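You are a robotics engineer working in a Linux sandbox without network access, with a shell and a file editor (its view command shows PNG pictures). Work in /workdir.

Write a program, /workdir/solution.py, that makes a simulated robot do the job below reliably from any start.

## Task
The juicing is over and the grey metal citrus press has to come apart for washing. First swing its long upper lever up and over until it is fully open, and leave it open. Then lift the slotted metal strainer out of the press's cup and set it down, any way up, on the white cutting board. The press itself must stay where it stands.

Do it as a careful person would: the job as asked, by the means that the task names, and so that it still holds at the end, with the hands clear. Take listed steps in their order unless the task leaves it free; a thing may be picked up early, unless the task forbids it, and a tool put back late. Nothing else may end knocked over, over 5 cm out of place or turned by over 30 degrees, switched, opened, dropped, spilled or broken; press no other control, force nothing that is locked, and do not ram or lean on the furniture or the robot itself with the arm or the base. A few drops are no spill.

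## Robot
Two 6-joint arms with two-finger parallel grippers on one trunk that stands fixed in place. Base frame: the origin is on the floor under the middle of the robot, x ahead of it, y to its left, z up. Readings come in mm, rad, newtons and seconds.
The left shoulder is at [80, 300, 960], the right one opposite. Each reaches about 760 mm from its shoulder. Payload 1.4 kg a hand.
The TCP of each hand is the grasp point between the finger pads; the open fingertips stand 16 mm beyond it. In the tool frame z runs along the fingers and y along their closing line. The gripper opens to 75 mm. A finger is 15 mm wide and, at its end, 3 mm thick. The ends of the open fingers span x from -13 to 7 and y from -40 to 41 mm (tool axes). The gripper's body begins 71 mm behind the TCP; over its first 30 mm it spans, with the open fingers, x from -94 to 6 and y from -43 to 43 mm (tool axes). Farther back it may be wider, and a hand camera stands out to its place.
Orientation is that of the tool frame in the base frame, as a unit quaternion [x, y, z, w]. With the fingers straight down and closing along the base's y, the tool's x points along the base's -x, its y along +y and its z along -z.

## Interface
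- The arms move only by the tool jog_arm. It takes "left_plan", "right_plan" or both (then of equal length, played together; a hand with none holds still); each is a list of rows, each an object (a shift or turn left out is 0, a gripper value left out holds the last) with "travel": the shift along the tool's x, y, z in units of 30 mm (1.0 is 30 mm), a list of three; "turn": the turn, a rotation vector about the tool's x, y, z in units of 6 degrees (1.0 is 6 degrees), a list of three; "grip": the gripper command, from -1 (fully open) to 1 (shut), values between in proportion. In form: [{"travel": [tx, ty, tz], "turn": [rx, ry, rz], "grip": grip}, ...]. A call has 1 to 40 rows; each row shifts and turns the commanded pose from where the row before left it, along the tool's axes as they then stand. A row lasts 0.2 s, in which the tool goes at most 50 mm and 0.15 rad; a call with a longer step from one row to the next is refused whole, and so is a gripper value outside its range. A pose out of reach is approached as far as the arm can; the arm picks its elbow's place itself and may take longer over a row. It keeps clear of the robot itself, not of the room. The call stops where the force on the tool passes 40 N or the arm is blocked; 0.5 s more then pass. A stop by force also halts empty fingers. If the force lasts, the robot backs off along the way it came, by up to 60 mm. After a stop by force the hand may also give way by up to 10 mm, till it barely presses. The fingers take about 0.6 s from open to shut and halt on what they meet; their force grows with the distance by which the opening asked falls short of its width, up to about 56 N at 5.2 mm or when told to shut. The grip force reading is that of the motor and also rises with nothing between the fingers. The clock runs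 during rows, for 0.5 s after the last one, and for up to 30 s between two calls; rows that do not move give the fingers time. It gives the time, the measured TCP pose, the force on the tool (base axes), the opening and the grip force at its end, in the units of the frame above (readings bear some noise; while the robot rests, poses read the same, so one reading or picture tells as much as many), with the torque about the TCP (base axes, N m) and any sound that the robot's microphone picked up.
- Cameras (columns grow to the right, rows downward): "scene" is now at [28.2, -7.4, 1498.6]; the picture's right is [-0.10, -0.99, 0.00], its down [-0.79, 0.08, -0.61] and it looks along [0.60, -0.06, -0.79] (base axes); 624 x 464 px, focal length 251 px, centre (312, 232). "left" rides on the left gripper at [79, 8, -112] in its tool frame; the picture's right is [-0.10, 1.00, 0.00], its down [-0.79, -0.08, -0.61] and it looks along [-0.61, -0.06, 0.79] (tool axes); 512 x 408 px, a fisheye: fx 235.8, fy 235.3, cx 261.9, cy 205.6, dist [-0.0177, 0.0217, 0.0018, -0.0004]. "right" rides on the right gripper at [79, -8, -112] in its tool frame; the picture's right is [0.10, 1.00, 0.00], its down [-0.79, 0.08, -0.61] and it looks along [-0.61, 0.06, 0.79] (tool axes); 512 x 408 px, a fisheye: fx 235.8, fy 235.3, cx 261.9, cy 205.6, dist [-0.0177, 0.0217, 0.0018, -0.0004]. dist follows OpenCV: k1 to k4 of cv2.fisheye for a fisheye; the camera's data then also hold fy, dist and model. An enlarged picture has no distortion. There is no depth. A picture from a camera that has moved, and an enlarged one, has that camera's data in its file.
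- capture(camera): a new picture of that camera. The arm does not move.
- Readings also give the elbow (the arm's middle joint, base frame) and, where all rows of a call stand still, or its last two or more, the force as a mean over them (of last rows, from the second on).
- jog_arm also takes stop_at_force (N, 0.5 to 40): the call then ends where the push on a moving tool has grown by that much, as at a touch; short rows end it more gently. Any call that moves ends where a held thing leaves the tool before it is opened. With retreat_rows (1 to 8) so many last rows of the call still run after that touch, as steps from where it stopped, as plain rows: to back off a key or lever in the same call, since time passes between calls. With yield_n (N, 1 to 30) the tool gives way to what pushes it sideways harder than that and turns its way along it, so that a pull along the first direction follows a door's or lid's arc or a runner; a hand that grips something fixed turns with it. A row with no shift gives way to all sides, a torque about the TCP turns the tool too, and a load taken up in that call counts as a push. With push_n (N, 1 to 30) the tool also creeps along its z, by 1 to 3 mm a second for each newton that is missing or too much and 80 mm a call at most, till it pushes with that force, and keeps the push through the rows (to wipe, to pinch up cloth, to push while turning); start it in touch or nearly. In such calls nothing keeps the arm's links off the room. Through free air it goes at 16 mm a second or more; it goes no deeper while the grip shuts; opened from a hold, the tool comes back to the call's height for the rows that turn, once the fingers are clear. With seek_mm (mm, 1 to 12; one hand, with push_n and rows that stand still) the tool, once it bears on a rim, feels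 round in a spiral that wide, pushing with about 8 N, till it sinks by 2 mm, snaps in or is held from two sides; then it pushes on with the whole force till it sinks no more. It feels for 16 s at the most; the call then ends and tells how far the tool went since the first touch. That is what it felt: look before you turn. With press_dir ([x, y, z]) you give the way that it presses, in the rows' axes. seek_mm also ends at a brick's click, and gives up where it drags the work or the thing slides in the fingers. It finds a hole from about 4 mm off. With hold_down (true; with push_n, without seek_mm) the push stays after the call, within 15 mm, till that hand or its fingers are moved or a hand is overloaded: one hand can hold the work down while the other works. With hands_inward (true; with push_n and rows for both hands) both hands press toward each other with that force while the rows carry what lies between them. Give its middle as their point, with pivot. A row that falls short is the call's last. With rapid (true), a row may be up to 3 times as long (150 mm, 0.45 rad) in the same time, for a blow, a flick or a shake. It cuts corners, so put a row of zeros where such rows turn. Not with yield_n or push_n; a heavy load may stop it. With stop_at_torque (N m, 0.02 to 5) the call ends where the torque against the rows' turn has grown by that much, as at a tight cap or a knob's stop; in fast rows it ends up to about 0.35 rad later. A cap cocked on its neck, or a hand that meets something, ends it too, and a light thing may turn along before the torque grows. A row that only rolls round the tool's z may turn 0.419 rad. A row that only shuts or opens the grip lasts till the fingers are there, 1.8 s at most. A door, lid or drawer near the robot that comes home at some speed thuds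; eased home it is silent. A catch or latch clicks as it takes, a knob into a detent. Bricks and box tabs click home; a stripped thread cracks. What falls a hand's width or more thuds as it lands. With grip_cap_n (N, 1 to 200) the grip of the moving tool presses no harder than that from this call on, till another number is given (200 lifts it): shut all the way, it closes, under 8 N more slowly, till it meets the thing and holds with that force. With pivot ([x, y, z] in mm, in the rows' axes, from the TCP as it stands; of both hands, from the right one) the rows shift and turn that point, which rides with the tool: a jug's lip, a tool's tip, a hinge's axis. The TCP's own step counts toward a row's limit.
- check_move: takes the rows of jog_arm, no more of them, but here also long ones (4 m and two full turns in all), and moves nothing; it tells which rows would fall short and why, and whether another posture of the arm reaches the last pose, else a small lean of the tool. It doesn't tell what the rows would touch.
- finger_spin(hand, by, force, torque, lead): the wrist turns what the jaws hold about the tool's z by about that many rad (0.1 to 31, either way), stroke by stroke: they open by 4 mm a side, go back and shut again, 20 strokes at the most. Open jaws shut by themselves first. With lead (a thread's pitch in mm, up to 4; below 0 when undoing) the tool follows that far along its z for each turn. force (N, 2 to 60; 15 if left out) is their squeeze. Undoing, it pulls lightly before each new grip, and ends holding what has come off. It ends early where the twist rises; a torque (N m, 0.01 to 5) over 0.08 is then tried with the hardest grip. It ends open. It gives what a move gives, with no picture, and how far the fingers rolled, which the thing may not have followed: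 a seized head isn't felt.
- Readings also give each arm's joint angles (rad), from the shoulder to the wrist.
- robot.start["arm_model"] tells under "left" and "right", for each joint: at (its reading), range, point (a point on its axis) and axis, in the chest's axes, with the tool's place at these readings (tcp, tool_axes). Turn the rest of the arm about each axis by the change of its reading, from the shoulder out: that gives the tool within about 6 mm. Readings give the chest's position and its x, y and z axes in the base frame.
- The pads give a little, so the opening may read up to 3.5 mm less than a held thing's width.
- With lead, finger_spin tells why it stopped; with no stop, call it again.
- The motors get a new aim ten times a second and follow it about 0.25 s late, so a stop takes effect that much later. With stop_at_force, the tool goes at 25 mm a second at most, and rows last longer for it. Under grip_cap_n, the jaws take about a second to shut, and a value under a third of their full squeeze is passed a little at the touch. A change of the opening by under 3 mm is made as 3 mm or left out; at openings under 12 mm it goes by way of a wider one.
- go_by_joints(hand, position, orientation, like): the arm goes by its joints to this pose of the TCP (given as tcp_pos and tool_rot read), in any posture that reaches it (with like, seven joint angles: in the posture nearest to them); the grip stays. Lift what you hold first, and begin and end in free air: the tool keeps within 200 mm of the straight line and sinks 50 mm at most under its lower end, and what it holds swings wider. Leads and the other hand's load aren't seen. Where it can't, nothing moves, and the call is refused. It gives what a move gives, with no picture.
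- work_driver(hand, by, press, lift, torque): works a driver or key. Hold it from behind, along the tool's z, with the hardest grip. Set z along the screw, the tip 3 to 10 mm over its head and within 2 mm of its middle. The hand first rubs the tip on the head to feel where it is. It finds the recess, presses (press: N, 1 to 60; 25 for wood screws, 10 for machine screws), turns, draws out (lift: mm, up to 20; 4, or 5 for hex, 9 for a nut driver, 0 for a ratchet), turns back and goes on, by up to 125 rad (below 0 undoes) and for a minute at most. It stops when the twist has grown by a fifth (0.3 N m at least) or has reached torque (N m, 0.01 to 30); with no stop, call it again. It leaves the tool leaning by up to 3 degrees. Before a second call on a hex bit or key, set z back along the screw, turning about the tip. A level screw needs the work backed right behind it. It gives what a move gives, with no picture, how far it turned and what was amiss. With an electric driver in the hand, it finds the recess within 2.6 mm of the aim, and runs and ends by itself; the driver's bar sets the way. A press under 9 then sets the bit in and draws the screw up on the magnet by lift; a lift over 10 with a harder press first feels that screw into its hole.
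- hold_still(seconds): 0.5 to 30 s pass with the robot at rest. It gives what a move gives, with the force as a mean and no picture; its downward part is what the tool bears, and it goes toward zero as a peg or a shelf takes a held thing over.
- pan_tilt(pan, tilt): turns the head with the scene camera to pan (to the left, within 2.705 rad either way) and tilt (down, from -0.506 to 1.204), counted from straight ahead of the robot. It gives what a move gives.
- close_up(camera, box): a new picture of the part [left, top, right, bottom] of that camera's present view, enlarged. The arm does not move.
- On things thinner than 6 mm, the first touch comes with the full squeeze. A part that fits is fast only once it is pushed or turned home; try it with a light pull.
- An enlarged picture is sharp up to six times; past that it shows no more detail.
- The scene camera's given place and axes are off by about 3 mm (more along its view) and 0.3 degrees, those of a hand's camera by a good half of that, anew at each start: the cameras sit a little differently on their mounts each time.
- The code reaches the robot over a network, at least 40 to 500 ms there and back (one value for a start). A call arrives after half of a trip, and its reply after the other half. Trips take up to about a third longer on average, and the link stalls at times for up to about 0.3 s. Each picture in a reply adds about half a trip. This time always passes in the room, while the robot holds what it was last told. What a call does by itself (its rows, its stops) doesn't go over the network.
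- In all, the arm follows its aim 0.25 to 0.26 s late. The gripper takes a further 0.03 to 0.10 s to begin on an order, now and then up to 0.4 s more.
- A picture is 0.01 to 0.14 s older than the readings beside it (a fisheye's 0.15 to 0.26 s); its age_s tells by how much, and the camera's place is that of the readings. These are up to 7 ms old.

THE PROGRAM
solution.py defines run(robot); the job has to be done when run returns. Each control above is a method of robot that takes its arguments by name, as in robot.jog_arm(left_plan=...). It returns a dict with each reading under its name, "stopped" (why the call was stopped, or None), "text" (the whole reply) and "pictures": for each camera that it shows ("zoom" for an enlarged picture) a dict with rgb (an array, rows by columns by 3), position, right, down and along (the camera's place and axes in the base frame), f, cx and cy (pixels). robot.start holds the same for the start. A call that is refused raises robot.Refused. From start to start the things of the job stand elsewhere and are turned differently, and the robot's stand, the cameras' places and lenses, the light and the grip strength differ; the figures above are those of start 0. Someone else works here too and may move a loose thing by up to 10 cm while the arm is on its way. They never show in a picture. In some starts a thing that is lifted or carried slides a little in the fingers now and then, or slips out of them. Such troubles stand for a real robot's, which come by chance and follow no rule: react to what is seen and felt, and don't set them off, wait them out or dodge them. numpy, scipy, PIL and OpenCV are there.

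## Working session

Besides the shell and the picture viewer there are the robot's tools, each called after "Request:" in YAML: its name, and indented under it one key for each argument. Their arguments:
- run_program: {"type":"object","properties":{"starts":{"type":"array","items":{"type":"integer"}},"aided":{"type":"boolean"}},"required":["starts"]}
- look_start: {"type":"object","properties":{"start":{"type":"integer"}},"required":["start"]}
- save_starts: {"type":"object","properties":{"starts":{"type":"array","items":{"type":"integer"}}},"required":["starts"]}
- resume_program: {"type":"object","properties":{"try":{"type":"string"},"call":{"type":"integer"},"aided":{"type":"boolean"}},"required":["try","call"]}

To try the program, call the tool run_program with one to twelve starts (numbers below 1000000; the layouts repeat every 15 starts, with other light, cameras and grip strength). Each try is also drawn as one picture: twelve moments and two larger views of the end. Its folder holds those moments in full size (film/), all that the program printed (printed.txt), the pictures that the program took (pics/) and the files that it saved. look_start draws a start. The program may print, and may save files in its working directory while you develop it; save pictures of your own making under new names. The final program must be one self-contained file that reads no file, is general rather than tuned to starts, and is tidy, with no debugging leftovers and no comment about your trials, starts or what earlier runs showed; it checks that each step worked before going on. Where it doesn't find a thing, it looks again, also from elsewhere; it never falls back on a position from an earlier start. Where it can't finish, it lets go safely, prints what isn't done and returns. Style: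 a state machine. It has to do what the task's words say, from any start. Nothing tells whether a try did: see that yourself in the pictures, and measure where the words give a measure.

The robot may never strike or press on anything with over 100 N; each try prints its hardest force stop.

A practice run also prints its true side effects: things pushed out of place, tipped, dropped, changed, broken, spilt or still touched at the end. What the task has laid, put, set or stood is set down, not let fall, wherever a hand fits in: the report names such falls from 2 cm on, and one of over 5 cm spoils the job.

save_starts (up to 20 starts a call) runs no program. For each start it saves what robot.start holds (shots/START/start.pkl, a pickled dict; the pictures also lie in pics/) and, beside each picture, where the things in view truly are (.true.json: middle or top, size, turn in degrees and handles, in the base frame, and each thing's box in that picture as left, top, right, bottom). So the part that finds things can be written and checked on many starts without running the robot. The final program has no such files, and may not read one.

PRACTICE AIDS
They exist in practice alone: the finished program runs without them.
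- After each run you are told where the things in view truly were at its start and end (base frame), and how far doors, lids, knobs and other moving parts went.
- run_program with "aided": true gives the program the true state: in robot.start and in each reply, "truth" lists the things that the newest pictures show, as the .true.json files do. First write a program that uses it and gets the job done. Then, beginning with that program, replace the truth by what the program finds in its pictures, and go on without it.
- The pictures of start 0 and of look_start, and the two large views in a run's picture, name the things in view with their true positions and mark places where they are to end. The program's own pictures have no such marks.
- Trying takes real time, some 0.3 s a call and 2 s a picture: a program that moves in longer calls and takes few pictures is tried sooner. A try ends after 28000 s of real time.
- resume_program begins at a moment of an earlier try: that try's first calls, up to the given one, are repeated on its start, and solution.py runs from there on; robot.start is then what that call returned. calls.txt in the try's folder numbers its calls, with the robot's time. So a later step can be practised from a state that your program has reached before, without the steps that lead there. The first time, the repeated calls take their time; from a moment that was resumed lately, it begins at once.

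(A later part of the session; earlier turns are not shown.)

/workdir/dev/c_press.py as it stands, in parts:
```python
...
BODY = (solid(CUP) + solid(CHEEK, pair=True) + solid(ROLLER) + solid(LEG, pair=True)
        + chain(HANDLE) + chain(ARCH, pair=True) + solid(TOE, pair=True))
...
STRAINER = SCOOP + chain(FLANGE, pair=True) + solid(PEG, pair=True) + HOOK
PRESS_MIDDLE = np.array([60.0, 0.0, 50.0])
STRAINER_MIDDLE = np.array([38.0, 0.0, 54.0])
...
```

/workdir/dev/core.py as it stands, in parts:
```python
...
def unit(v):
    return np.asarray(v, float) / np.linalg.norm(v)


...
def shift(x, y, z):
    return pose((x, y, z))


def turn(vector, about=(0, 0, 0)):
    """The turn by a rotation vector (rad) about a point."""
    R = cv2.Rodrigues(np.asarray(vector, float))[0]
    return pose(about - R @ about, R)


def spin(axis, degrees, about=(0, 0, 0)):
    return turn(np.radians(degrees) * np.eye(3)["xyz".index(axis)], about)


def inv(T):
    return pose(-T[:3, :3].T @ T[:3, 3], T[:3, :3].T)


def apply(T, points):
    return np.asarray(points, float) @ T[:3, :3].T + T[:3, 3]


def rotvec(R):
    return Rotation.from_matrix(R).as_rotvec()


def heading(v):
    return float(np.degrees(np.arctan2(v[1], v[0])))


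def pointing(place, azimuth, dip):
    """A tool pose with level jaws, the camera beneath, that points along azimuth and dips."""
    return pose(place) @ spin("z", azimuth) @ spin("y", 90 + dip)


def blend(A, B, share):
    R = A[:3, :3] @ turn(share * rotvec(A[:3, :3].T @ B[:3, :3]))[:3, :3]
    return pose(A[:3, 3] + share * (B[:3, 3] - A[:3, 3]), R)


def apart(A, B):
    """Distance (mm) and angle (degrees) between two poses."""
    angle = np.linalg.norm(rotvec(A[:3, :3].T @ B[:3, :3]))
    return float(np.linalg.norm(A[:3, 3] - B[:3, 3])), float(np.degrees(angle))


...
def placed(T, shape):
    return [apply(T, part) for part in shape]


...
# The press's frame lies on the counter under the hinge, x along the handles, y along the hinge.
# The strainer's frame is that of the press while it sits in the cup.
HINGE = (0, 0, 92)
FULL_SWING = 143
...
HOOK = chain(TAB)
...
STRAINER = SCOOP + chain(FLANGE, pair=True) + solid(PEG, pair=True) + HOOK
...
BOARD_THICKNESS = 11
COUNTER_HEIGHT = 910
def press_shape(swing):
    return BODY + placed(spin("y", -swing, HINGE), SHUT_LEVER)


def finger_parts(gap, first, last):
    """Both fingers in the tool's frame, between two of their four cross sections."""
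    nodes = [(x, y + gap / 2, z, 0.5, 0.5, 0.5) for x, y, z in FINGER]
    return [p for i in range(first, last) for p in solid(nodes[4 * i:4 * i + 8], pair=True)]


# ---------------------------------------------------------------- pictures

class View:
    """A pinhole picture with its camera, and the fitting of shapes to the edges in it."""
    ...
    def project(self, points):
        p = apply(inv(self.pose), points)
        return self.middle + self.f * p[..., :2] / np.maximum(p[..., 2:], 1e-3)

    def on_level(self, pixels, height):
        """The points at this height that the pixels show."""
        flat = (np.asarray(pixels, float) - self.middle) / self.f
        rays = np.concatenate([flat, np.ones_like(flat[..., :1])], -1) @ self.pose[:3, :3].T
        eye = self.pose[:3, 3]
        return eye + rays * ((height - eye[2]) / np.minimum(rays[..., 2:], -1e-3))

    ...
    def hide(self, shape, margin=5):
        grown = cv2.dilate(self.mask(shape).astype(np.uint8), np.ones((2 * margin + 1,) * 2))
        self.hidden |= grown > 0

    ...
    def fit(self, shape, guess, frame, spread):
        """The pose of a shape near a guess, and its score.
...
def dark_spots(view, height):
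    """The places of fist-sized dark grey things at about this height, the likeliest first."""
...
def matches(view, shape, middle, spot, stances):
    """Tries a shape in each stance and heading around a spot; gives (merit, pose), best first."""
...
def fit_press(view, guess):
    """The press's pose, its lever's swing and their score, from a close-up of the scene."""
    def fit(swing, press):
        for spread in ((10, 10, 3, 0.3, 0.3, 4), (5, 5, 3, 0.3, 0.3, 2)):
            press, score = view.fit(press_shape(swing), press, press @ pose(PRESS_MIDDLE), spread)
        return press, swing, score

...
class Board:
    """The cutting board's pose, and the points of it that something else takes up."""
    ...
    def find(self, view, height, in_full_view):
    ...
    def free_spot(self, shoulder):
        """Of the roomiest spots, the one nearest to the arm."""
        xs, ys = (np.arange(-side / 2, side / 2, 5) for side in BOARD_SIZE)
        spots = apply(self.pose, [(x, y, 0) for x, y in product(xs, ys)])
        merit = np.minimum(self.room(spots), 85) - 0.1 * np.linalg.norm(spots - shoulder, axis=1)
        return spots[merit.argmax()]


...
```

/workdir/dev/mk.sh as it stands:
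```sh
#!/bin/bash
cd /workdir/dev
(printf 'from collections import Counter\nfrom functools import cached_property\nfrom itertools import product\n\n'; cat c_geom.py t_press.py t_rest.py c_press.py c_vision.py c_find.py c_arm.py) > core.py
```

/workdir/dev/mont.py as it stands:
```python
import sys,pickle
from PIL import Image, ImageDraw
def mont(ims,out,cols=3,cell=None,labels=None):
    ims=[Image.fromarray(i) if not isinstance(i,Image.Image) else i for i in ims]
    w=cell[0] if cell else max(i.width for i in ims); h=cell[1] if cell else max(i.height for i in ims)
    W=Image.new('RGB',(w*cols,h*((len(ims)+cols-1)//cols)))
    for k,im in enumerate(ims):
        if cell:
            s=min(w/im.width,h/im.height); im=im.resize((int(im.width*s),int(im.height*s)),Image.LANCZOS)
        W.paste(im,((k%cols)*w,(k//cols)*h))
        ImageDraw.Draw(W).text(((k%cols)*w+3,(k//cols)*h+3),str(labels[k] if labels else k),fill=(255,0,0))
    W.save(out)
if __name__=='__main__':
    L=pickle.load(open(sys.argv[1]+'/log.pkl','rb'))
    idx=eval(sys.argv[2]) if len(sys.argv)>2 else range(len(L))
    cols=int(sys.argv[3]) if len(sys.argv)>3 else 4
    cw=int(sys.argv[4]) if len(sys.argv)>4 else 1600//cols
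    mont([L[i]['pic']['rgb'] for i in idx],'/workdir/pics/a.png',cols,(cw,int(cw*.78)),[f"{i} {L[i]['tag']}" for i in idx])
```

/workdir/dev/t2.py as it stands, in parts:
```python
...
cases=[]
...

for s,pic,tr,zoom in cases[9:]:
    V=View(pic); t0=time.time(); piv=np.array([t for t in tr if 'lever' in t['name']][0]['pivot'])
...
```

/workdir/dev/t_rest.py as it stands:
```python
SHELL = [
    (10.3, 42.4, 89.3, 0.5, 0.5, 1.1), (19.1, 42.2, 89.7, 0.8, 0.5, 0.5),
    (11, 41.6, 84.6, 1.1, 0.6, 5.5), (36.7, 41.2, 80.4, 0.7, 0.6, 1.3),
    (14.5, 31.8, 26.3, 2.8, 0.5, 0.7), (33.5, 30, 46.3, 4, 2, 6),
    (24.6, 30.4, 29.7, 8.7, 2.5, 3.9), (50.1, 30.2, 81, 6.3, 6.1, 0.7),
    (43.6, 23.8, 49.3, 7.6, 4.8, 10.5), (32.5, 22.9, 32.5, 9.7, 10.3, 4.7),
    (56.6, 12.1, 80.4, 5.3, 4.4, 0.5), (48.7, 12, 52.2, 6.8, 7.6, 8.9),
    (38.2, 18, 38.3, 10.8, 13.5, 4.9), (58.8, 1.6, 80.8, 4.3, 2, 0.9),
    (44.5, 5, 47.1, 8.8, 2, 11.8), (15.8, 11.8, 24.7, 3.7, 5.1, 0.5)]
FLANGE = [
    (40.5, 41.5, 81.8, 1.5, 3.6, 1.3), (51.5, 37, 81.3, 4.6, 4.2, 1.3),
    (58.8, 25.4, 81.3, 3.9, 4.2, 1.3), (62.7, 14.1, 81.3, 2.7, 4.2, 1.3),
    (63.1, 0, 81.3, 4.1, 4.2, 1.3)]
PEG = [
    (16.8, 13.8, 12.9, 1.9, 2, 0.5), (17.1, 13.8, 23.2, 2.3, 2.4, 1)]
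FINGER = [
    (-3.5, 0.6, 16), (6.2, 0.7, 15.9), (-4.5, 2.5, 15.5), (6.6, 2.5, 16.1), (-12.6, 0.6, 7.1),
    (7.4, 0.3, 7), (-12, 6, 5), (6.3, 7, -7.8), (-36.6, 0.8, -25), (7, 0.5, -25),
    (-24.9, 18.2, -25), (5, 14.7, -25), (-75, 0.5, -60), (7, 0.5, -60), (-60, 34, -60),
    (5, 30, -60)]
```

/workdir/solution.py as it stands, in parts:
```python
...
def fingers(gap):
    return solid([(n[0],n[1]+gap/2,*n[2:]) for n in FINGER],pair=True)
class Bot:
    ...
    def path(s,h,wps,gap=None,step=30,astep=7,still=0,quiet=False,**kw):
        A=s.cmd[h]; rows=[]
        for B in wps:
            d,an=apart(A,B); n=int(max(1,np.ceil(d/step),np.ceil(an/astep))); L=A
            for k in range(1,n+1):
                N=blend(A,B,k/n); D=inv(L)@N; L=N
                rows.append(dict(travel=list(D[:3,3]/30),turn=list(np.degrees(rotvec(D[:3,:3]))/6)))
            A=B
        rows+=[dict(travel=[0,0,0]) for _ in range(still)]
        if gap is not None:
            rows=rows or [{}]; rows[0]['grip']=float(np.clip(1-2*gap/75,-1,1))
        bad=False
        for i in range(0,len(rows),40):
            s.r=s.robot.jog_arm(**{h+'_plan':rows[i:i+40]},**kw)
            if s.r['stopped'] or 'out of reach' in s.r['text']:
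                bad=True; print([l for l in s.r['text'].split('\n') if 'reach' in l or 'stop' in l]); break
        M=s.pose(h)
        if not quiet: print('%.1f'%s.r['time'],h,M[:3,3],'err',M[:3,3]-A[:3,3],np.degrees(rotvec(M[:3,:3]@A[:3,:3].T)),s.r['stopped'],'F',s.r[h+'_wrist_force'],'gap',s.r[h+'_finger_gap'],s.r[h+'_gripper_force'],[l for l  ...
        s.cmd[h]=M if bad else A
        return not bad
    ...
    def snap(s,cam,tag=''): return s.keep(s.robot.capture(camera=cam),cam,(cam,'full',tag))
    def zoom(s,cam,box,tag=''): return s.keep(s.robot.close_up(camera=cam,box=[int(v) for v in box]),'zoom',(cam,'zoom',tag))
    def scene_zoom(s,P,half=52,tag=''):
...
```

```bash
cd /workdir/dev; sed -i 's/PRESS_MIDDLE = np.array(\[60.0, 0.0, 50.0\])/PRESS_MIDDLE = np.array([30.0, 0.0, 72.0])/' c_press.py; ./mk.sh; python - <<'E'
s=open('t2.py').read(); i=s.index('for s,pic,tr,zoom in cases[9:]')
open('t2.py','w').write(s[:i]+'''
for s,pic,tr,zoom in cases[15:]:
    V=View(pic); t0=time.time(); piv=np.array([t for t in tr if 'lever' in t['name']][0]['pivot'])
    sp=dark_spots(V,982)[:8]; cup=piv+[-14,-27,-20]; d=[np.linalg.norm(p-cup) for p in sp]
    k=np.argmin(d); line=f"{s} rank {k} {(sp[k]-cup)[:2]}"
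    Z=View(zoom); ms=matches(Z,BODY,PRESS_MIDDLE,sp[k],[shift(0,0,910)]); m,T=ms[0]
    T,sw,sc=fit_press(Z,T); line+=f" | {[(round(float(m),2),round(heading(T[:3,0])+117)) for m,T in ms[:4]]} {T[:3,3]-piv+[0,0,92]} {heading(T[:3,0])+117:.1f} sw {sw} sc {sc:.2f}"
    print(line,'%.1fs'%(time.time()-t0))
''')
E
OMP_NUM_THREADS=1 python t2.py
```

```text
15 rank 0 [-2. -7.] | [(0.53, -3), (0.47, 3), (0.4, -9), (0.39, 9)] [-4.3 -9.8 -3. ] -0.4 sw 0 sc 0.71 1.4s
16 rank 1 [4. 3.] | [(0.55, -3), (0.54, 3), (0.43, 9), (0.4, -9)] [-7.1 -0.1  4.7] -0.1 sw 0 sc 0.69 1.5s
17 rank 3 [4. 7.] | [(0.56, -3), (0.5, 3), (0.41, 219), (0.4, 9)] [-6.  -1.1  0.6] -0.5 sw 0 sc 0.66 1.3s
18 rank 0 [14. -1.] | [(0.51, 3), (0.49, -3), (0.41, 9), (0.4, -9)] [-5.1 -5.4 11.3] -0.2 sw 0 sc 0.70 1.4s
19 rank 0 [20.  3.] | [(0.54, 3), (0.52, -3), (0.44, 9), (0.4, -9)] [3.4 0.4 9.9] -0.3 sw 0 sc 0.71 1.3s
20 rank 4 [ 8. -1.] | [(0.58, 3), (0.52, -3), (0.42, 9), (0.42, 111)] [-4.6 -3.7  1.5] -0.5 sw 0 sc 0.69 1.2s
21 rank 1 [0. 5.] | [(0.52, 3), (0.52, -3), (0.4, -9), (0.39, 9)] [-9.  -1.   4.3] -0.2 sw 0 sc 0.72 1.3s
22 rank 2 [8. 3.] | [(0.57, 3), (0.57, -3), (0.44, 9), (0.39, -9)] [0.2 1.1 2.1] -0.2 sw 0 sc 0.70 1.5s
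23 rank 2 [0. 3.] | [(0.56, -3), (0.56, 3), (0.44, 9), (0.4, -9)] [-7.4  1.3  5. ] -0.4 sw 0 sc 0.73 1.4s
25 rank 1 [ 4. -5.] | [(0.57, -3), (0.56, 3), (0.47, 9), (0.39, -9)] [-5.8 -6.9  4. ] -0.6 sw 0 sc 0.70 1.4s
26 rank 3 [ 8. -1.] | [(0.55, 3), (0.54, -3), (0.44, 9), (0.42, -9)] [-4.2 -5.7  7.3] -0.4 sw 0 sc 0.70 1.6s
27 rank 1 [12.  3.] | [(0.55, 3), (0.53, -3), (0.41, 9), (0.39, -9)] [-0.1  0.9  7.8] -0.4 sw 0 sc 0.68 1.5s
```

```bash
cd /workdir/dev; cat > c_arm.py <<'E'


# ---------------------------------------------------------------- the robot

class Setback(Exception):
    """A step did not go as planned."""


class Link:
    """The robot's controls and its newest readings."""

    def __init__(self, robot):
        self.robot, self.readings = robot, dict(robot.start)

    def call(self, control, **arguments):
        try:
            reply = getattr(self.robot, control)(**arguments)
        except self.robot.Refused as refusal:
            raise Setback(f"{control} was refused: {refusal}") from refusal
        self.readings.update(reply)
        return reply

    def close_up(self, camera, box):
        return self.call("close_up", camera=camera, box=[int(v) for v in box])["pictures"]["zoom"]


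class Head:
    def __init__(self, link):
        self.link, self.view = link, None

    def overview(self, pan, tilt):
        self.link.call("pan_tilt", pan=pan, tilt=tilt)
        return self.look()

    def look(self):
        self.view = View(self.link.call("capture", camera="scene")["pictures"]["scene"])
        return self.view

    def close_up(self, place, radius):
        """An enlarged picture of what lies within about this radius of a place."""
        depth = apply(inv(self.view.pose), place)[2]
        half = np.minimum(radius * self.view.f / depth, 200) * self.view.size / self.view.size[1]
        middle = np.clip(self.view.project(place), half, self.view.size - half - 1)
        return View(self.link.close_up("scene", [*(middle - half), *(middle + half)]))


class Kinematics:
    JOINTS = [0, 1, 3, 4, 5, 6]

    def __init__(self, model, chest):
        self.zero, self.range = (np.array(model[k])[self.JOINTS] for k in ("at", "range"))
        self.points = np.array(model["point"])[self.JOINTS] + chest
        self.axes = np.array([unit(model["axis"][j]) for j in self.JOINTS])
        axes = Rotation.from_matrix(np.array(model["tool_axes"]).T).as_matrix()
        self.tool = pose(np.array(model["tcp"]) + chest, axes)

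    def forward(self, angles):
        """The tool's pose, and the point and the axis of each joint."""
        T, points, axes = np.eye(4), [], []
        for point, axis, angle in zip(self.points, self.axes, angles - self.zero):
            points.append(apply(T, point))
            axes.append(T[:3, :3] @ axis)
            T = T @ turn(axis * angle, point)
        return T @ self.tool, np.array(points), np.array(axes)

    def solve(self, goal, angles, margin=0.06):
        """Joint angles for a tool pose, well within the joints' ranges, or None."""
        low, high = self.range[:, 0] + margin + [0, 0, 0.2, 0, 0, 0], self.range[:, 1] - margin
        for _ in range(30):
            T, points, axes = self.forward(angles)
            miss = np.r_[goal[:3, 3] - T[:3, 3], 200 * rotvec(goal[:3, :3] @ T[:3, :3].T)]
            if np.linalg.norm(miss) < 0.5:
                return angles
            J = np.r_[np.cross(axes, T[:3, 3] - points).T, 200 * axes.T]
            step = np.linalg.solve(J.T @ J + 100 * np.eye(6), J.T @ miss)
            angles = np.clip(angles + step * min(1, 0.4 / np.abs(step).max()), low, high)
        return None


class Arm:
    def __init__(self, link, side):
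        self.link, self.side = link, side
        start = link.robot.start
        self.kinematics = Kinematics(start["arm_model"][side], np.array(start["chest position"]))
        self.shoulder = self.kinematics.points[0]
        self.aim = self.pose
        self.fisheye = View(start["pictures"][side])
        self.camera = inv(self.pose) @ self.fisheye.pose
        self.mount = np.eye(4)

    @property
    def pose(self):
        readings = self.link.readings
        axes = Rotation.from_quat(readings[self.side + "_tool_rot"]).as_matrix()
        return pose(readings[self.side + "_tcp_pos"], axes)

    @property
    def gap(self):
        return self.link.readings[self.side + "_finger_gap"]

    @property
    def angles(self):
        return np.array(self.link.readings[self.side + "_joint angles"])[Kinematics.JOINTS]

    def reaches(self, goal):
        return self.kinematics.solve(goal, self.angles) is not None

    def first_in_reach(self, goals, what):
        goal = next(filter(self.reaches, goals), None)
        if goal is None:
            raise Setback(f"{what} is out of reach")
        return goal

    def jog(self, rows, **options):
        """Plays rows; gives why the arm did not get to their end, or None."""
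        for first in range(0, len(rows), 40):
            reply = self.link.call("jog_arm", **{self.side + "_plan": rows[first:first + 40]}, **options)
            if reply["stopped"] or "out of reach" in reply["text"]:
                self.aim = self.pose
                return reply["stopped"] or "a pose was out of reach"
        return None

    def attempt(self, *goals, step=40, **options):
        """Goes straight from goal to goal in steps of at most so many mm; gives what jog gives."""
        rows = []
        for goal in goals:
            distance, angle = apart(self.aim, goal)
            count = int(max(distance / step, angle / 7.5)) + 1
            way = [blend(self.aim, goal, k / count) for k in range(count + 1)]
            rows += [{"travel": (change[:3, 3] / 30).tolist(),
                      "turn": (np.degrees(rotvec(change[:3, :3])) / 6).tolist()}
                     for change in (inv(a) @ b for a, b in zip(way, way[1:]))]
            self.aim = goal
        return self.jog(rows + [{"travel": [0, 0, 0]}], **options)

    def move(self, *goals, **options):
        trouble = self.attempt(*goals, **options)
        if trouble:
            raise Setback(f"the {self.side} arm: {trouble}")

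    def home_in(self, goal, step=10):
        """A short move that makes up for how far the soft arm rests off its command."""
        self.move(self.aim @ inv(self.pose) @ goal, step=step)

    def travel(self, goal, step=40):
        """A long move through free air, on which all joints turn evenly."""
        start, end = self.angles, self.kinematics.solve(goal, self.angles, margin=0.02)
        if end is None:
            raise Setback(f"the {self.side} arm cannot get there")
        distance, angle = apart(self.pose, goal)
        count = int(max(distance / step, angle / 7.5) * 1.25) + 1
        way = [self.kinematics.forward(start + (end - start) * k / count)[0] for k in range(1, count)]
        self.move(*way, goal, step=step)

    def set_gap(self, gap):
        self.jog([{"grip": float(np.clip(1 - gap / 37.5, -1, 1))}] + [{"travel": [0, 0, 0]}] * 2)

    def close_up(self, points):
        """An enlarged picture of these points from the hand's camera."""
        p = apply(inv(self.pose @ self.camera), points)
        aside = np.linalg.norm(p[:, :2], axis=1, keepdims=True) + 1e-9
        pixels = self.fisheye.middle + self.fisheye.f * np.arctan2(aside, p[:, 2:]) * p[:, :2] / aside
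        low = np.clip(pixels.min(0) - 15, (60, 20), (380, 300))
        high = np.clip(pixels.max(0) + 15, low + 80, (460, 390))
        return View(self.link.close_up(self.side, [*low, *high]), self.mount)

    def look_at(self, points):
        view = self.close_up(points)
        view.hide(placed(self.pose, finger_parts(self.gap, 0, 3)))
        return view

    def calibrate(self):
        """Finds how the camera sits on its mount from where it sees the open fingers."""
        self.mount = np.eye(4)
        view = self.close_up(apply(self.pose, list(product([0], (-55, 55), (-25, 35)))))
        view.hide(placed(self.pose, finger_parts(self.gap, 2, 3)), 8)
        seen, score = view.fit(finger_parts(self.gap, 0, 2), self.pose, self.pose, (3, 3, 3, 0.1, 0.1, 0.1))
        if score > 0.5:
            self.mount = inv(view.pose) @ self.pose @ inv(seen) @ view.pose
        return score > 0.5
E
cat > c_job.py <<'E'


# ---------------------------------------------------------------- the job

PARKED = {"left": pointing((300, 380, 1075), 15, 62), "right": pointing((250, -490, 1060), -45, 70)}
HEAD_POSES = [(-0.2, 0.82), (0.2, 0.9), (-0.6, 0.8)]
OPEN_ENOUGH = FULL_SWING - 3.5
FINGERTIP = 16
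HOOK_GRIP = np.array([71.5, 0.0, 74.5])
AROUND_CUP = [(0, 45, 100), (0, -45, 100), (10, 40, 0), (10, -40, 0), (15, 0, 150), (120, 0, 30)]
AROUND_HANDLES = [(0, 45, 100), (0, -45, 100), (10, -40, 0), (65, 0, 125), (190, 45, 0), (190, -45, 0),
                  (190, 0, 80)]
AROUND_STRAINER = list(product((10, 70), (-48, 48), (10, 92)))


def fork(swing, back=0):
    """The pose, in the press's frame, of fingers that lie on either side of the lever's grip."""
    dip = np.interp(swing, (0, 60), (10, 0))
    level = pointing((148, 8, HINGE[2]), 90, dip) @ spin("z", 90) @ shift(0, 0, -back)
    return spin("y", 7 - swing, HINGE) @ level


def pinch(place, dip, back=0):
    """The pose, in the strainer's frame, of fingers whose tips are at this place beside the hook."""
    return pointing(place, 180, dip) @ shift(0, 0, -FINGERTIP - back)


def raised(T, height):
    return shift(0, 0, height) @ T


def lowest(T, shape):
    return min(part[:, 2].min() for part in placed(T, shape))


class Job:
    """A state machine: each state is a method that gives the next one."""

    def __init__(self, robot):
        link = Link(robot)
        self.head, self.left, self.right = Head(link), Arm(link, "left"), Arm(link, "right")
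        self.press, self.swing = None, 0.0
        self.board = Board()
        self.in_hand = None
        self.dip = None
        self.placed = False

    def run(self):
        state, visits = self.get_ready, Counter()
        while state:
            visits[state.__name__] += 1
            if visits[state.__name__] > 4:
                break
            try:
                state = state()
            except Setback as setback:
                print(f"{state.__name__}: {setback}")
                state = None

    def park(self, arm):
        if apart(arm.pose, PARKED[arm.side])[0] > 25:
            if arm.pose[2, 3] < COUNTER_HEIGHT + 90:
                arm.move(raised(arm.aim, COUNTER_HEIGHT + 95 - arm.pose[2, 3]))
            arm.travel(PARKED[arm.side])

    def get_ready(self):
        for arm in (self.left, self.right):
            self.park(arm)
            arm.calibrate()
        return self.survey

    def find_press(self):
        known = [] if self.press is None else [apply(self.press, PRESS_MIDDLE)]
        for pan, tilt in HEAD_POSES:
            overview = self.head.overview(pan, tilt)
            for spot in known + dark_spots(overview, COUNTER_HEIGHT + PRESS_MIDDLE[2])[:8]:
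                view = self.head.close_up(spot, 165)
                for _, guess in matches(view, BODY, PRESS_MIDDLE, spot, [shift(0, 0, COUNTER_HEIGHT)])[:1]:
                    press, swing, score = fit_press(view, guess)
                    if score > 0.52:
                        place = view.on_level(view.project(press[:3, 3]), COUNTER_HEIGHT)
                        self.press, self.swing = pose(place) @ spin("z", heading(press[:3, 0])), swing
                        return
        raise Setback("the press is nowhere to be seen")

    def survey(self):
        self.find_press()
        if self.swing < OPEN_ENOUGH:
            return self.fork_lever
        if not self.board.find(self.head.view, COUNTER_HEIGHT + BOARD_THICKNESS, True):
            raise Setback("the board is nowhere to be seen")
        return None if self.placed else self.grasp_hook

    def sight_press(self, arm, around):
        """Renews the press's pose as this hand's camera sees it, which takes out the arm's own error."""
        view = arm.look_at(apply(self.press, around))
        shape = press_shape(self.swing) + HOOK
        press, score = view.fit(shape, self.press, arm.pose, (6, 6, 6, 3, 3, 3))
        if score < 0.42:
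            raise Setback("the press is not where it was seen before")
        self.press = press

    def fork_lever(self):
        arm = self.left
        arm.set_gap(34)
        arm.travel(raised(self.press @ fork(self.swing, 75), 70))
        self.sight_press(arm, AROUND_HANDLES)
        for back in (70, 40):
            arm.home_in(self.press @ fork(self.swing, back), step=20)
            self.sight_press(arm, AROUND_HANDLES)
        arm.home_in(self.press @ fork(self.swing))
        arm.set_gap(23)
        return self.swing_lever

    def swing_lever(self):
        arm, end = self.left, FULL_SWING - 1
        arm.move(*[self.press @ fork(swing) for swing in np.linspace(self.swing, end, 38)[1:]])
        arm.set_gap(55)
        arm.move(self.press @ fork(end, 50), raised(self.press @ fork(end, 100), 20), step=20)
        self.park(arm)
        return self.survey

    def grasp_hook(self):
        arm, self.dip = self.right, 22
        arm.set_gap(28)
        arm.travel(raised(self.press @ pinch(HOOK_GRIP, 15, 80), 55))
        self.sight_press(arm, AROUND_CUP)
        for back in (45, 20, 7):
            arm.home_in(self.press @ pinch(HOOK_GRIP, self.dip, back), step=15)
            self.sight_press(arm, AROUND_CUP)
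        for _ in range(6):
            arm.home_in(self.press @ pinch(HOOK_GRIP, self.dip), step=5)
            self.sight_press(arm, AROUND_CUP)
            miss = apply(inv(self.press) @ arm.pose, (0, 0, FINGERTIP)) - HOOK_GRIP
            if (np.abs(miss) < (1.0, 1.0, 1.5)).all():
                break
        arm.set_gap(0)
        if not 5 < arm.gap < 16:
            raise Setback("the fingers missed the hook")
        self.in_hand = inv(arm.pose) @ self.press
        return self.lift_out

    def lift_out(self):
        arm = self.right
        offset = arm.aim @ inv(arm.pose)
        way = [arm.first_in_reach((offset @ self.press @ pinch(HOOK_GRIP + (out, 0, up), dip)
                                   for dip in range(self.dip, 0, -2)), "the way out of the cup")
               for out, up in ((0, 12), (1, 32), (4, 52), (9, 72), (15, 100), (45, 115))]
        arm.move(*way, step=10)
        return self.carry

    def resting(self, spot, height):
        """The reachable hand pose that holds the strainer most nearly on its back, at this height."""
        arm = self.right
        up = self.in_hand[:3, 0]
        azimuth = heading(spot - arm.shoulder)
        flat = pointing((0, 0, 0), azimuth, np.degrees(np.arctan2(-up[2], -up[0])) - 2)
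        flat = pose(spot - apply(flat @ self.in_hand, (10, 0, 56))) @ flat
        heel = apply(flat @ self.in_hand, (10, 0, 24))

        def leaning(degrees):
            T = turn(flat[:3, 1] * -np.radians(degrees), heel) @ flat
            return raised(T, spot[2] + height - lowest(T @ self.in_hand, STRAINER))

        return arm.first_in_reach(map(leaning, range(0, 75, 2)), "the free spot on the board")

    def sight_load(self):
        """Renews the strainer's pose in the hand, in which it may have slid."""
        arm = self.right
        view = arm.look_at(apply(arm.pose @ self.in_hand, AROUND_STRAINER))
        tip = arm.pose @ shift(0, 0, FINGERTIP - 4)
        guesses = [tip @ spin("y", slide) @ inv(tip) @ arm.pose @ self.in_hand for slide in range(-8, 41, 8)]
        seen, score = max((view.fit(STRAINER, guess, tip, (2, 2, 2, 3, 4, 3)) for guess in guesses),
                          key=lambda f: f[1])
        if score > 0.45:
            self.in_hand = inv(arm.pose) @ seen

    def carry(self):
        arm = self.right
        arm.travel(self.resting(self.board.free_spot(arm.shoulder), 85), step=30)
        self.board.find(self.head.look(), self.board.pose[2, 3], False)
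        self.sight_load()
        return self.set_down

    def set_down(self):
        arm = self.right
        spot = self.board.free_spot(arm.shoulder)
        goal = self.resting(spot, 0)
        arm.travel(self.resting(spot, 22), step=15)
        arm.home_in(blend(self.resting(spot, 22), goal, 0.5), step=6)
        arm.home_in(raised(goal, -6), step=4)
        arm.set_gap(40)
        self.placed = True
        arm.travel(self.resting(spot, 50), step=15)
        self.park(arm)
        return self.survey


def run(robot):
    Job(robot).run()
E
cat > d_log.py <<'E'


# ======== dev logging only ========
import time as _t, pickle as _pk, builtins as _b
np.set_printoptions(suppress=True,precision=1,linewidth=220)
_f=open('log.txt','w'); _S={'n':0,'pic':0,'fits':[]}
def _log(*a): _b.print(*a,file=_f,flush=True)
def print(*a): _b.print(*a); _log('PRINT',*a)
def _wrap(cls,name,fn):
    old=getattr(cls,name); setattr(cls,name,lambda s,*a,**k: fn(old,s,*a,**k))
def _call(old,s,control,**k):
    r=old(s,control,**k); _S['n']+=1; _S['link']=s
    if 'sound' in r['text'] or 'heard' in r['text']: _log('  SOUND',[l for l in r['text'].split('\n') if 'sound' in l or 'heard' in l])
    if r.get('pictures') and control in('capture','close_up'):
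        _S['pic']+=1
        tr=[f"{t['name'][-8:]} {t.get('centre',t.get('top'))} "+(f"now {t['now']}" if 'now' in t else f"y{t.get('yaw')} t{t.get('tilt')}") for t in r.get('truth',[]) if 'press' in t['name'] or 'strainer' in t['name'] or t['name']=='board']
        _log(f"#{_S['n']} pic{_S['pic']} {control} {k['camera']}",'; '.join(tr).replace('.0',''))
    return r
_wrap(Link,'call',_call)
def _jog(old,s,rows,**k):
    A=s.aim; t=old(s,rows,**k); M=s.pose; r=s.link.readings
    _log(f"#{_S['n']} {r['time']:.1f}s {s.side} {len(rows)}r",M[:3,3],'az %.0f dip %.0f'%(heading(M[:3,2]),-np.degrees(np.arcsin(M[2,2]))),'err',M[:3,3]-A[:3,3],'F',np.array(r[s.side+'_wrist_force']),'gap',s.gap,r[s.side+'_gripper_force'],t or '')
    return t
_wrap(Arm,'jog',_jog)
def _fit(old,s,shape,guess,frame,spread):
    T,sc=old(s,shape,guess,frame,spread); _S['fits'].append((_S['pic'],s.pose,s.f,s.middle,len(shape),guess,frame,spread,T,sc))
    _log('   fit n=%d sc %.2f'%(len(shape),sc),'d',apply(T,[60,0,70])-apply(guess,[60,0,70]),'rot',np.degrees(rotvec(T[:3,:3]@guess[:3,:3].T)))
    return T,sc
_wrap(View,'fit',_fit)
def _state(name):
    def f(old,s,*a,**k):
        _log('==',name); r=old(s,*a,**k)
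        if name=='find_press': _log('   press',s.press[:3,3],'%.1f'%heading(s.press[:3,0]),'swing',s.swing)
        if name=='survey' and s.board.pose is not None: _log('   board',s.board.pose[:3,3],'%.0f'%heading(s.board.pose[:3,0]))
        if name=='carry': _log('   board',s.board.pose[:3,3],'%.0f'%heading(s.board.pose[:3,0]),'spot',s.board.free_spot(s.right.shoulder))
        return r
    return f
for _n in [n for n in vars(Job) if n in('survey','find_press','fork_lever','swing_lever','grasp_hook','lift_out','carry','set_down','recover','find_strainer','pick_up','back_off','give_up','check_strainer')]: _wrap(Job,_n,_state(_n))
def _sp(old,s,arm,*a,**k):
    r=old(s,arm,*a,**k); _log('   tip',apply(inv(s.press)@arm.pose,[0,0,16])); return r
_wrap(Job,'sight_press',_sp)
def _sl(old,s,*a,**k):
    r=old(s,*a,**k); u=s.in_hand[:3,0]; _log('   in hand: tip',apply(inv(s.in_hand),[0,0,16]),'flat dip %.1f'%np.degrees(np.arctan2(-u[2],-u[0])),'side %.1f'%np.degrees(u[1])); return r
_wrap(Job,'sight_load',_sl)
_run=run
def run(robot):
    try: _run(robot)
    finally: _pk.dump(_S['fits'],open('fits.pkl','wb'))
E
cat > build.sh <<'E'
#!/bin/bash
cd /workdir/dev; ./mk.sh
cat core.py c_job.py > full.py
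if [ "$1" = final ]; then cp full.py ../solution.py; else cat full.py d_log.py > ../solution.py; fi
python -m py_compile ../solution.py
E
chmod +x build.sh; ./build.sh; wc ../solution.py
```

```text
  914  4871 41410 ../solution.py
```

Request:
run_program:
  starts: [3]
  aided: true

```text
start 3: the program ran to its end; ended at 47 s after 26 calls; force stops 0; side effects: none; picture: runs/010_start3/film.png
truly, at the start (base frame, mm): citrus press lever middle [576.0, 65.0, 994.0], turned to 143.0 degrees (shut 143.0, open 0.0); slotted strainer middle [578.0, 73.0, 962.0], turned 63.0 degrees; board top [560.0, -324.0, 921.0], turned 90.0 degrees; seasoning sachet middle [474.0, 270.0, 915.0], turned -140.0 degrees; lemon half middle [480.0, -324.0, 937.0]; right front ring knob middle [190.0, 477.0, 840.0], turned to 0.0 degrees (shut 0.0, open 180.0); lemon middle [500.0, -414.0, 949.0], turned 120.0 degrees; plastic board middle [560.0, -324.0, 915.0], turned 90.0 degrees; dark blue dishcloth middle [504.0, 487.0, 919.0], its own corners [[648.0, 481.0, 914.0], [532.0, 625.0, 916.0], [368.0, 490.0, 913.0], [474.0, 356.0, 918.0]], 82% lying open; avocado chunk middle [581.0, 275.0, 932.0]; avocado chunk middle [584.0, 310.0, 936.0]; tomato piece middle [591.0, 266.0, 944.0]; tablespoon middle [574.0, 265.0, 972.0], turned -11.0 degrees; avocado chunk middle [600.0, 348.0, 934.0]; avocado chunk middle [611.0, 284.0, 937.0]; tomato piece middle [609.0, 273.0, 953.0]
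truly, at the end (base frame, mm): citrus press lever middle [615.0, 146.0, 1040.0], turned to -0.0 degrees (shut 143.0, open 0.0); slotted strainer middle [578.0, 73.0, 962.0], turned 65.0 degrees; board top [560.0, -324.0, 921.0], turned 90.0 degrees; seasoning sachet middle [474.0, 270.0, 915.0], turned -140.0 degrees; lemon middle [500.0, -414.0, 949.0], turned 120.0 degrees; right front ring knob middle [190.0, 477.0, 840.0], turned to 0.0 degrees (shut 0.0, open 180.0); dark blue dishcloth middle [504.0, 487.0, 919.0], its own corners [[648.0, 481.0, 914.0], [532.0, 625.0, 916.0], [368.0, 490.0, 913.0], [474.0, 356.0, 918.0]], 82% lying open; lemon half middle [480.0, -324.0, 937.0]; avocado chunk middle [584.0, 310.0, 936.0]; tomato piece middle [608.0, 353.0, 959.0]; avocado chunk middle [600.0, 348.0, 934.0]; avocado chunk middle [581.0, 275.0, 932.0]; tablespoon middle [574.0, 265.0, 972.0], turned -11.0 degrees; tomato piece middle [614.0, 336.0, 961.0]; tomato piece middle [621.0, 366.0, 963.0]; tomato piece middle [591.0, 266.0, 944.0]
truly, parts that move: citrus press lever turns from 143 (shut) to 0 (open) degrees: 143 at the start, -0 to 143 on the way, -0 at the end; right front ring knob turns from 0 (shut) to 180 (open) degrees: 0 at the start, 0 to 0 on the way, 0 at the end; bowl cupboard drawer slides from 0 (shut) to 380 (open) mm: 0 at the start, 0 to 0 on the way, 0 at the end
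```

```bash
cd /workdir; cat runs/010_start3/log.txt | head -80; ls dev; wc -l dev/c_*.py dev/t_press.py dev/t_rest.py dev/d_log.py
```

```text
#1 1.4s left 4r [ 305.5  300.3 1000.6] az -150 dip 89 err [-1.   0.3 -4.4] F [-0.4  0.3 -2.3] gap 75.0 0.2 
#2 3.5s left 7r [ 299.2  379.6 1074.6] az 16 dip 62 err [-0.8 -0.4 -0.4] F [ 1.3 -0.6  0.2] gap 75.0 0.1 
#3 pic1 close_up left ss lever [576, 65, 994] now 143; strainer [578, 73, 962] y63 t0; board [560, -324, 921] y90 tNone
   fit n=4 sc 0.91 d [ 0.2  0.6 -0.3] rot [ 0.  0. -0.]
#4 5.7s right 5r [ 305.1 -300.4 1000.2] az 150 dip 89 err [-0.7 -0.2 -4.8] F [ 0.6 -0.6 -1.8] gap 75.0 0.0 
#5 8.4s right 10r [ 248.5 -488.6 1054.8] az -46 dip 71 err [-1.5  1.4 -5.2] F [ 0.3 -0.5 -1.4] gap 75.0 0.1 
#6 pic2 close_up right ss lever [576, 65, 994] now 143; strainer [578, 73, 962] y63 t0; board [560, -324, 921] y90 tNone
   fit n=4 sc 0.78 d [ 1.2  1.8 -0.2] rot [-0.  0.  0.]
== survey
== find_press
#8 pic3 capture scene ss lever [576, 65, 994] now 143; strainer [578, 73, 962] y63 t0; board [560, -324, 921] y90 tNone
#9 pic4 close_up scene ss lever [576, 65, 994] now 143; strainer [578, 73, 962] y63 t0; board [560, -324, 921] y90 tNone
   fit n=31 sc 0.31 d [-19.5   2.   -1. ] rot [ 0.   0.  -0.3]
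   fit n=31 sc 0.30 d [ 0.1 -0.4 -0. ] rot [-0.  -0.   0.3]
   fit n=31 sc 0.27 d [-19.1   0.8  -1. ] rot [0.  0.  0.5]
   fit n=31 sc 0.27 d [-0.2  0.   0. ] rot [-0.  -0.   0.3]
   fit n=31 sc 0.29 d [-0.2 -0.4 -0. ] rot [-0.  -0.   0.8]
   fit n=31 sc 0.28 d [ 0.2 -0.4 -0.1] rot [-0.  -0.   0.3]
#10 pic5 close_up scene ss lever [576, 65, 994] now 143; strainer [578, 73, 962] y63 t0; board [560, -324, 921] y90 tNone
   fit n=31 sc 0.72 d [0.  0.3 0.9] rot [ 0.1 -0.2 -3.2]
   fit n=31 sc 0.73 d [-0.1 -0.   0.1] rot [ 0.  -0.1  0. ]
   fit n=31 sc 0.33 d [0.2 0.3 0.8] rot [ 0.  -0.1 -3.2]
   fit n=31 sc 0.33 d [-0.1 -0.   0.2] rot [ 0.  -0.1 -0. ]
   press [602.2 109.  910. ] -117.2 swing 0
== fork_lever
#11 16.0s left 3r [ 299.2  379.8 1074.6] az 15 dip 62 err [-0.8 -0.2 -0.4] F [ 1.8 -1.2  0.7] gap 34.5 0.1 
#12 21.5s left 24r [ 476.     8.5 1071.1] az -26 dip 10 err [0.2 1.5 4.2] F [0.4 0.7 1.8] gap 34.5 0.0 
#13 pic6 close_up left ss lever [576, 65, 994] now 143; strainer [578, 73, 962] y63 t0; board [560, -324, 921] y90 tNone; us press [559, 31, 960] y63 t0
   fit n=34 sc 0.75 d [ 15.8   5.5 -11.9] rot [ 8.2  0.8 -3.9]
   tip [150.6 -63.9 176.8]
#14 24.1s left 6r [492.2  13.1 979.1] az -28 dip 14 err [-0.7 -1.2  4.6] F [-0.9  0.8  1.4] gap 34.5 0.1 
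#15 pic7 close_up left ss lever [576, 65, 994] now 143; strainer [578, 73, 962] y63 t0; board [560, -324, 921] y90 tNone; us press [559, 31, 960] y63 t0
   fit n=34 sc 0.71 d [  1.9 -10.2  -4.3] rot [-0.4  0.3  0.1]
   tip [141.8 -52.1  86.2]
#16 26.1s left 3r [519.2  -7.5 967.5] az -28 dip 14 err [-1.9  0.2  4.9] F [-4.   2.9  0.6] gap 34.5 0.1 
#17 pic8 close_up left ss lever [576, 65, 994] now 143; strainer [578, 73, 962] y63 t0; board [560, -324, 921] y90 tNone; us press [559, 31, 960] y63 t0
   fit n=34 sc 0.71 d [ 2.6 -0.4  3.3] rot [ 0.6 -0.2  1.2]
   tip [147.6 -21.6  75.2]
#18 28.6s left 6r [558.5 -29.  959.3] az -27 dip 14 err [-2.3 -0.3  4.8] F [-4.4  3.   1.2] gap 34.5 0.0 
#19 30.1s left 3r [558.5 -28.5 959.4] az -27 dip 14 err [-2.3  0.2  4.9] F [-3.7  2.2  1.1] gap 23.4 0.1 
== swing_lever
#20 38.4s left 38r [ 683.4  171.  1112. ] az -29 dip 5 err [-2.2  1.6  0.3] F [-4.9  0.  -1.6] gap 23.4 0.1 
#21 39.9s left 3r [ 683.2  170.5 1112.8] az -29 dip 5 err [-2.4  1.1  1.1] F [-4.7  0.5 -1.3] gap 55.5 0.8 
#22 42.1s left 7r [ 602.   217.4 1140.8] az -29 dip 4 err [ 3.1 -1.   0.6] F [4.6 0.  1.8] gap 55.4 0.0 
#23 45.4s left 13r [ 301.9  378.2 1077.1] az 14 dip 62 err [ 1.9 -1.8  2.1] F [ 1.2 -1.6  1.6] gap 55.4 0.1 
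== survey
== find_press
#25 pic9 capture scene ss lever [615, 146, 1040] now -0; strainer [578, 73, 962] y65 t0; board [560, -324, 921] y90 tNone
#26 pic10 close_up scene ss lever [615, 146, 1040] now -0; strainer [578, 73, 962] y65 t0; board [560, -324, 921] y90 tNone
   fit n=31 sc 0.40 d [-0.7  1.1  1. ] rot [-0.   0.  -1.1]
   fit n=31 sc 0.40 d [-0.3 -0.   0.4] rot [-0.   0.  -0.1]
   fit n=31 sc 0.72 d [-1.6  1.   1.9] rot [ 0.1  0.1 -1.1]
   fit n=31 sc 0.72 d [-0.4 -0.1  0.4] rot [0. 0. 0.]
   press [601.1 110.  910. ] -115.1 swing 143
   board [ 564. -324.  921.] 90
ba0.py
build.sh
c_arm.py
c_find.py
c_geom.py
c_job.py
c_press.py
c_vision.py
cams0.pkl
core.py
d_log.py
e2.py
e3.py
e4.py
e5.py
e6.py
e7.py
f1.pkl
f1.py
full.py
k1.py
kin.py
lib.py
m1.pkl
m1.py
m2.log
m2.pkl
m2.py
mfit.py
mk.sh
mont.py
rect.py
s0.py
s1.pkl
s1.py
s2.pkl
s2.py
t1.py
t2.py
t_press.py
t_rest.py
tables.py
x_bot.py
  180 dev/c_arm.py
  129 dev/c_find.py
   94 dev/c_geom.py
  200 dev/c_job.py
   28 dev/c_press.py
  177 dev/c_vision.py
   34 dev/t_press.py
   20 dev/t_rest.py
   48 dev/d_log.py
  910 total
```

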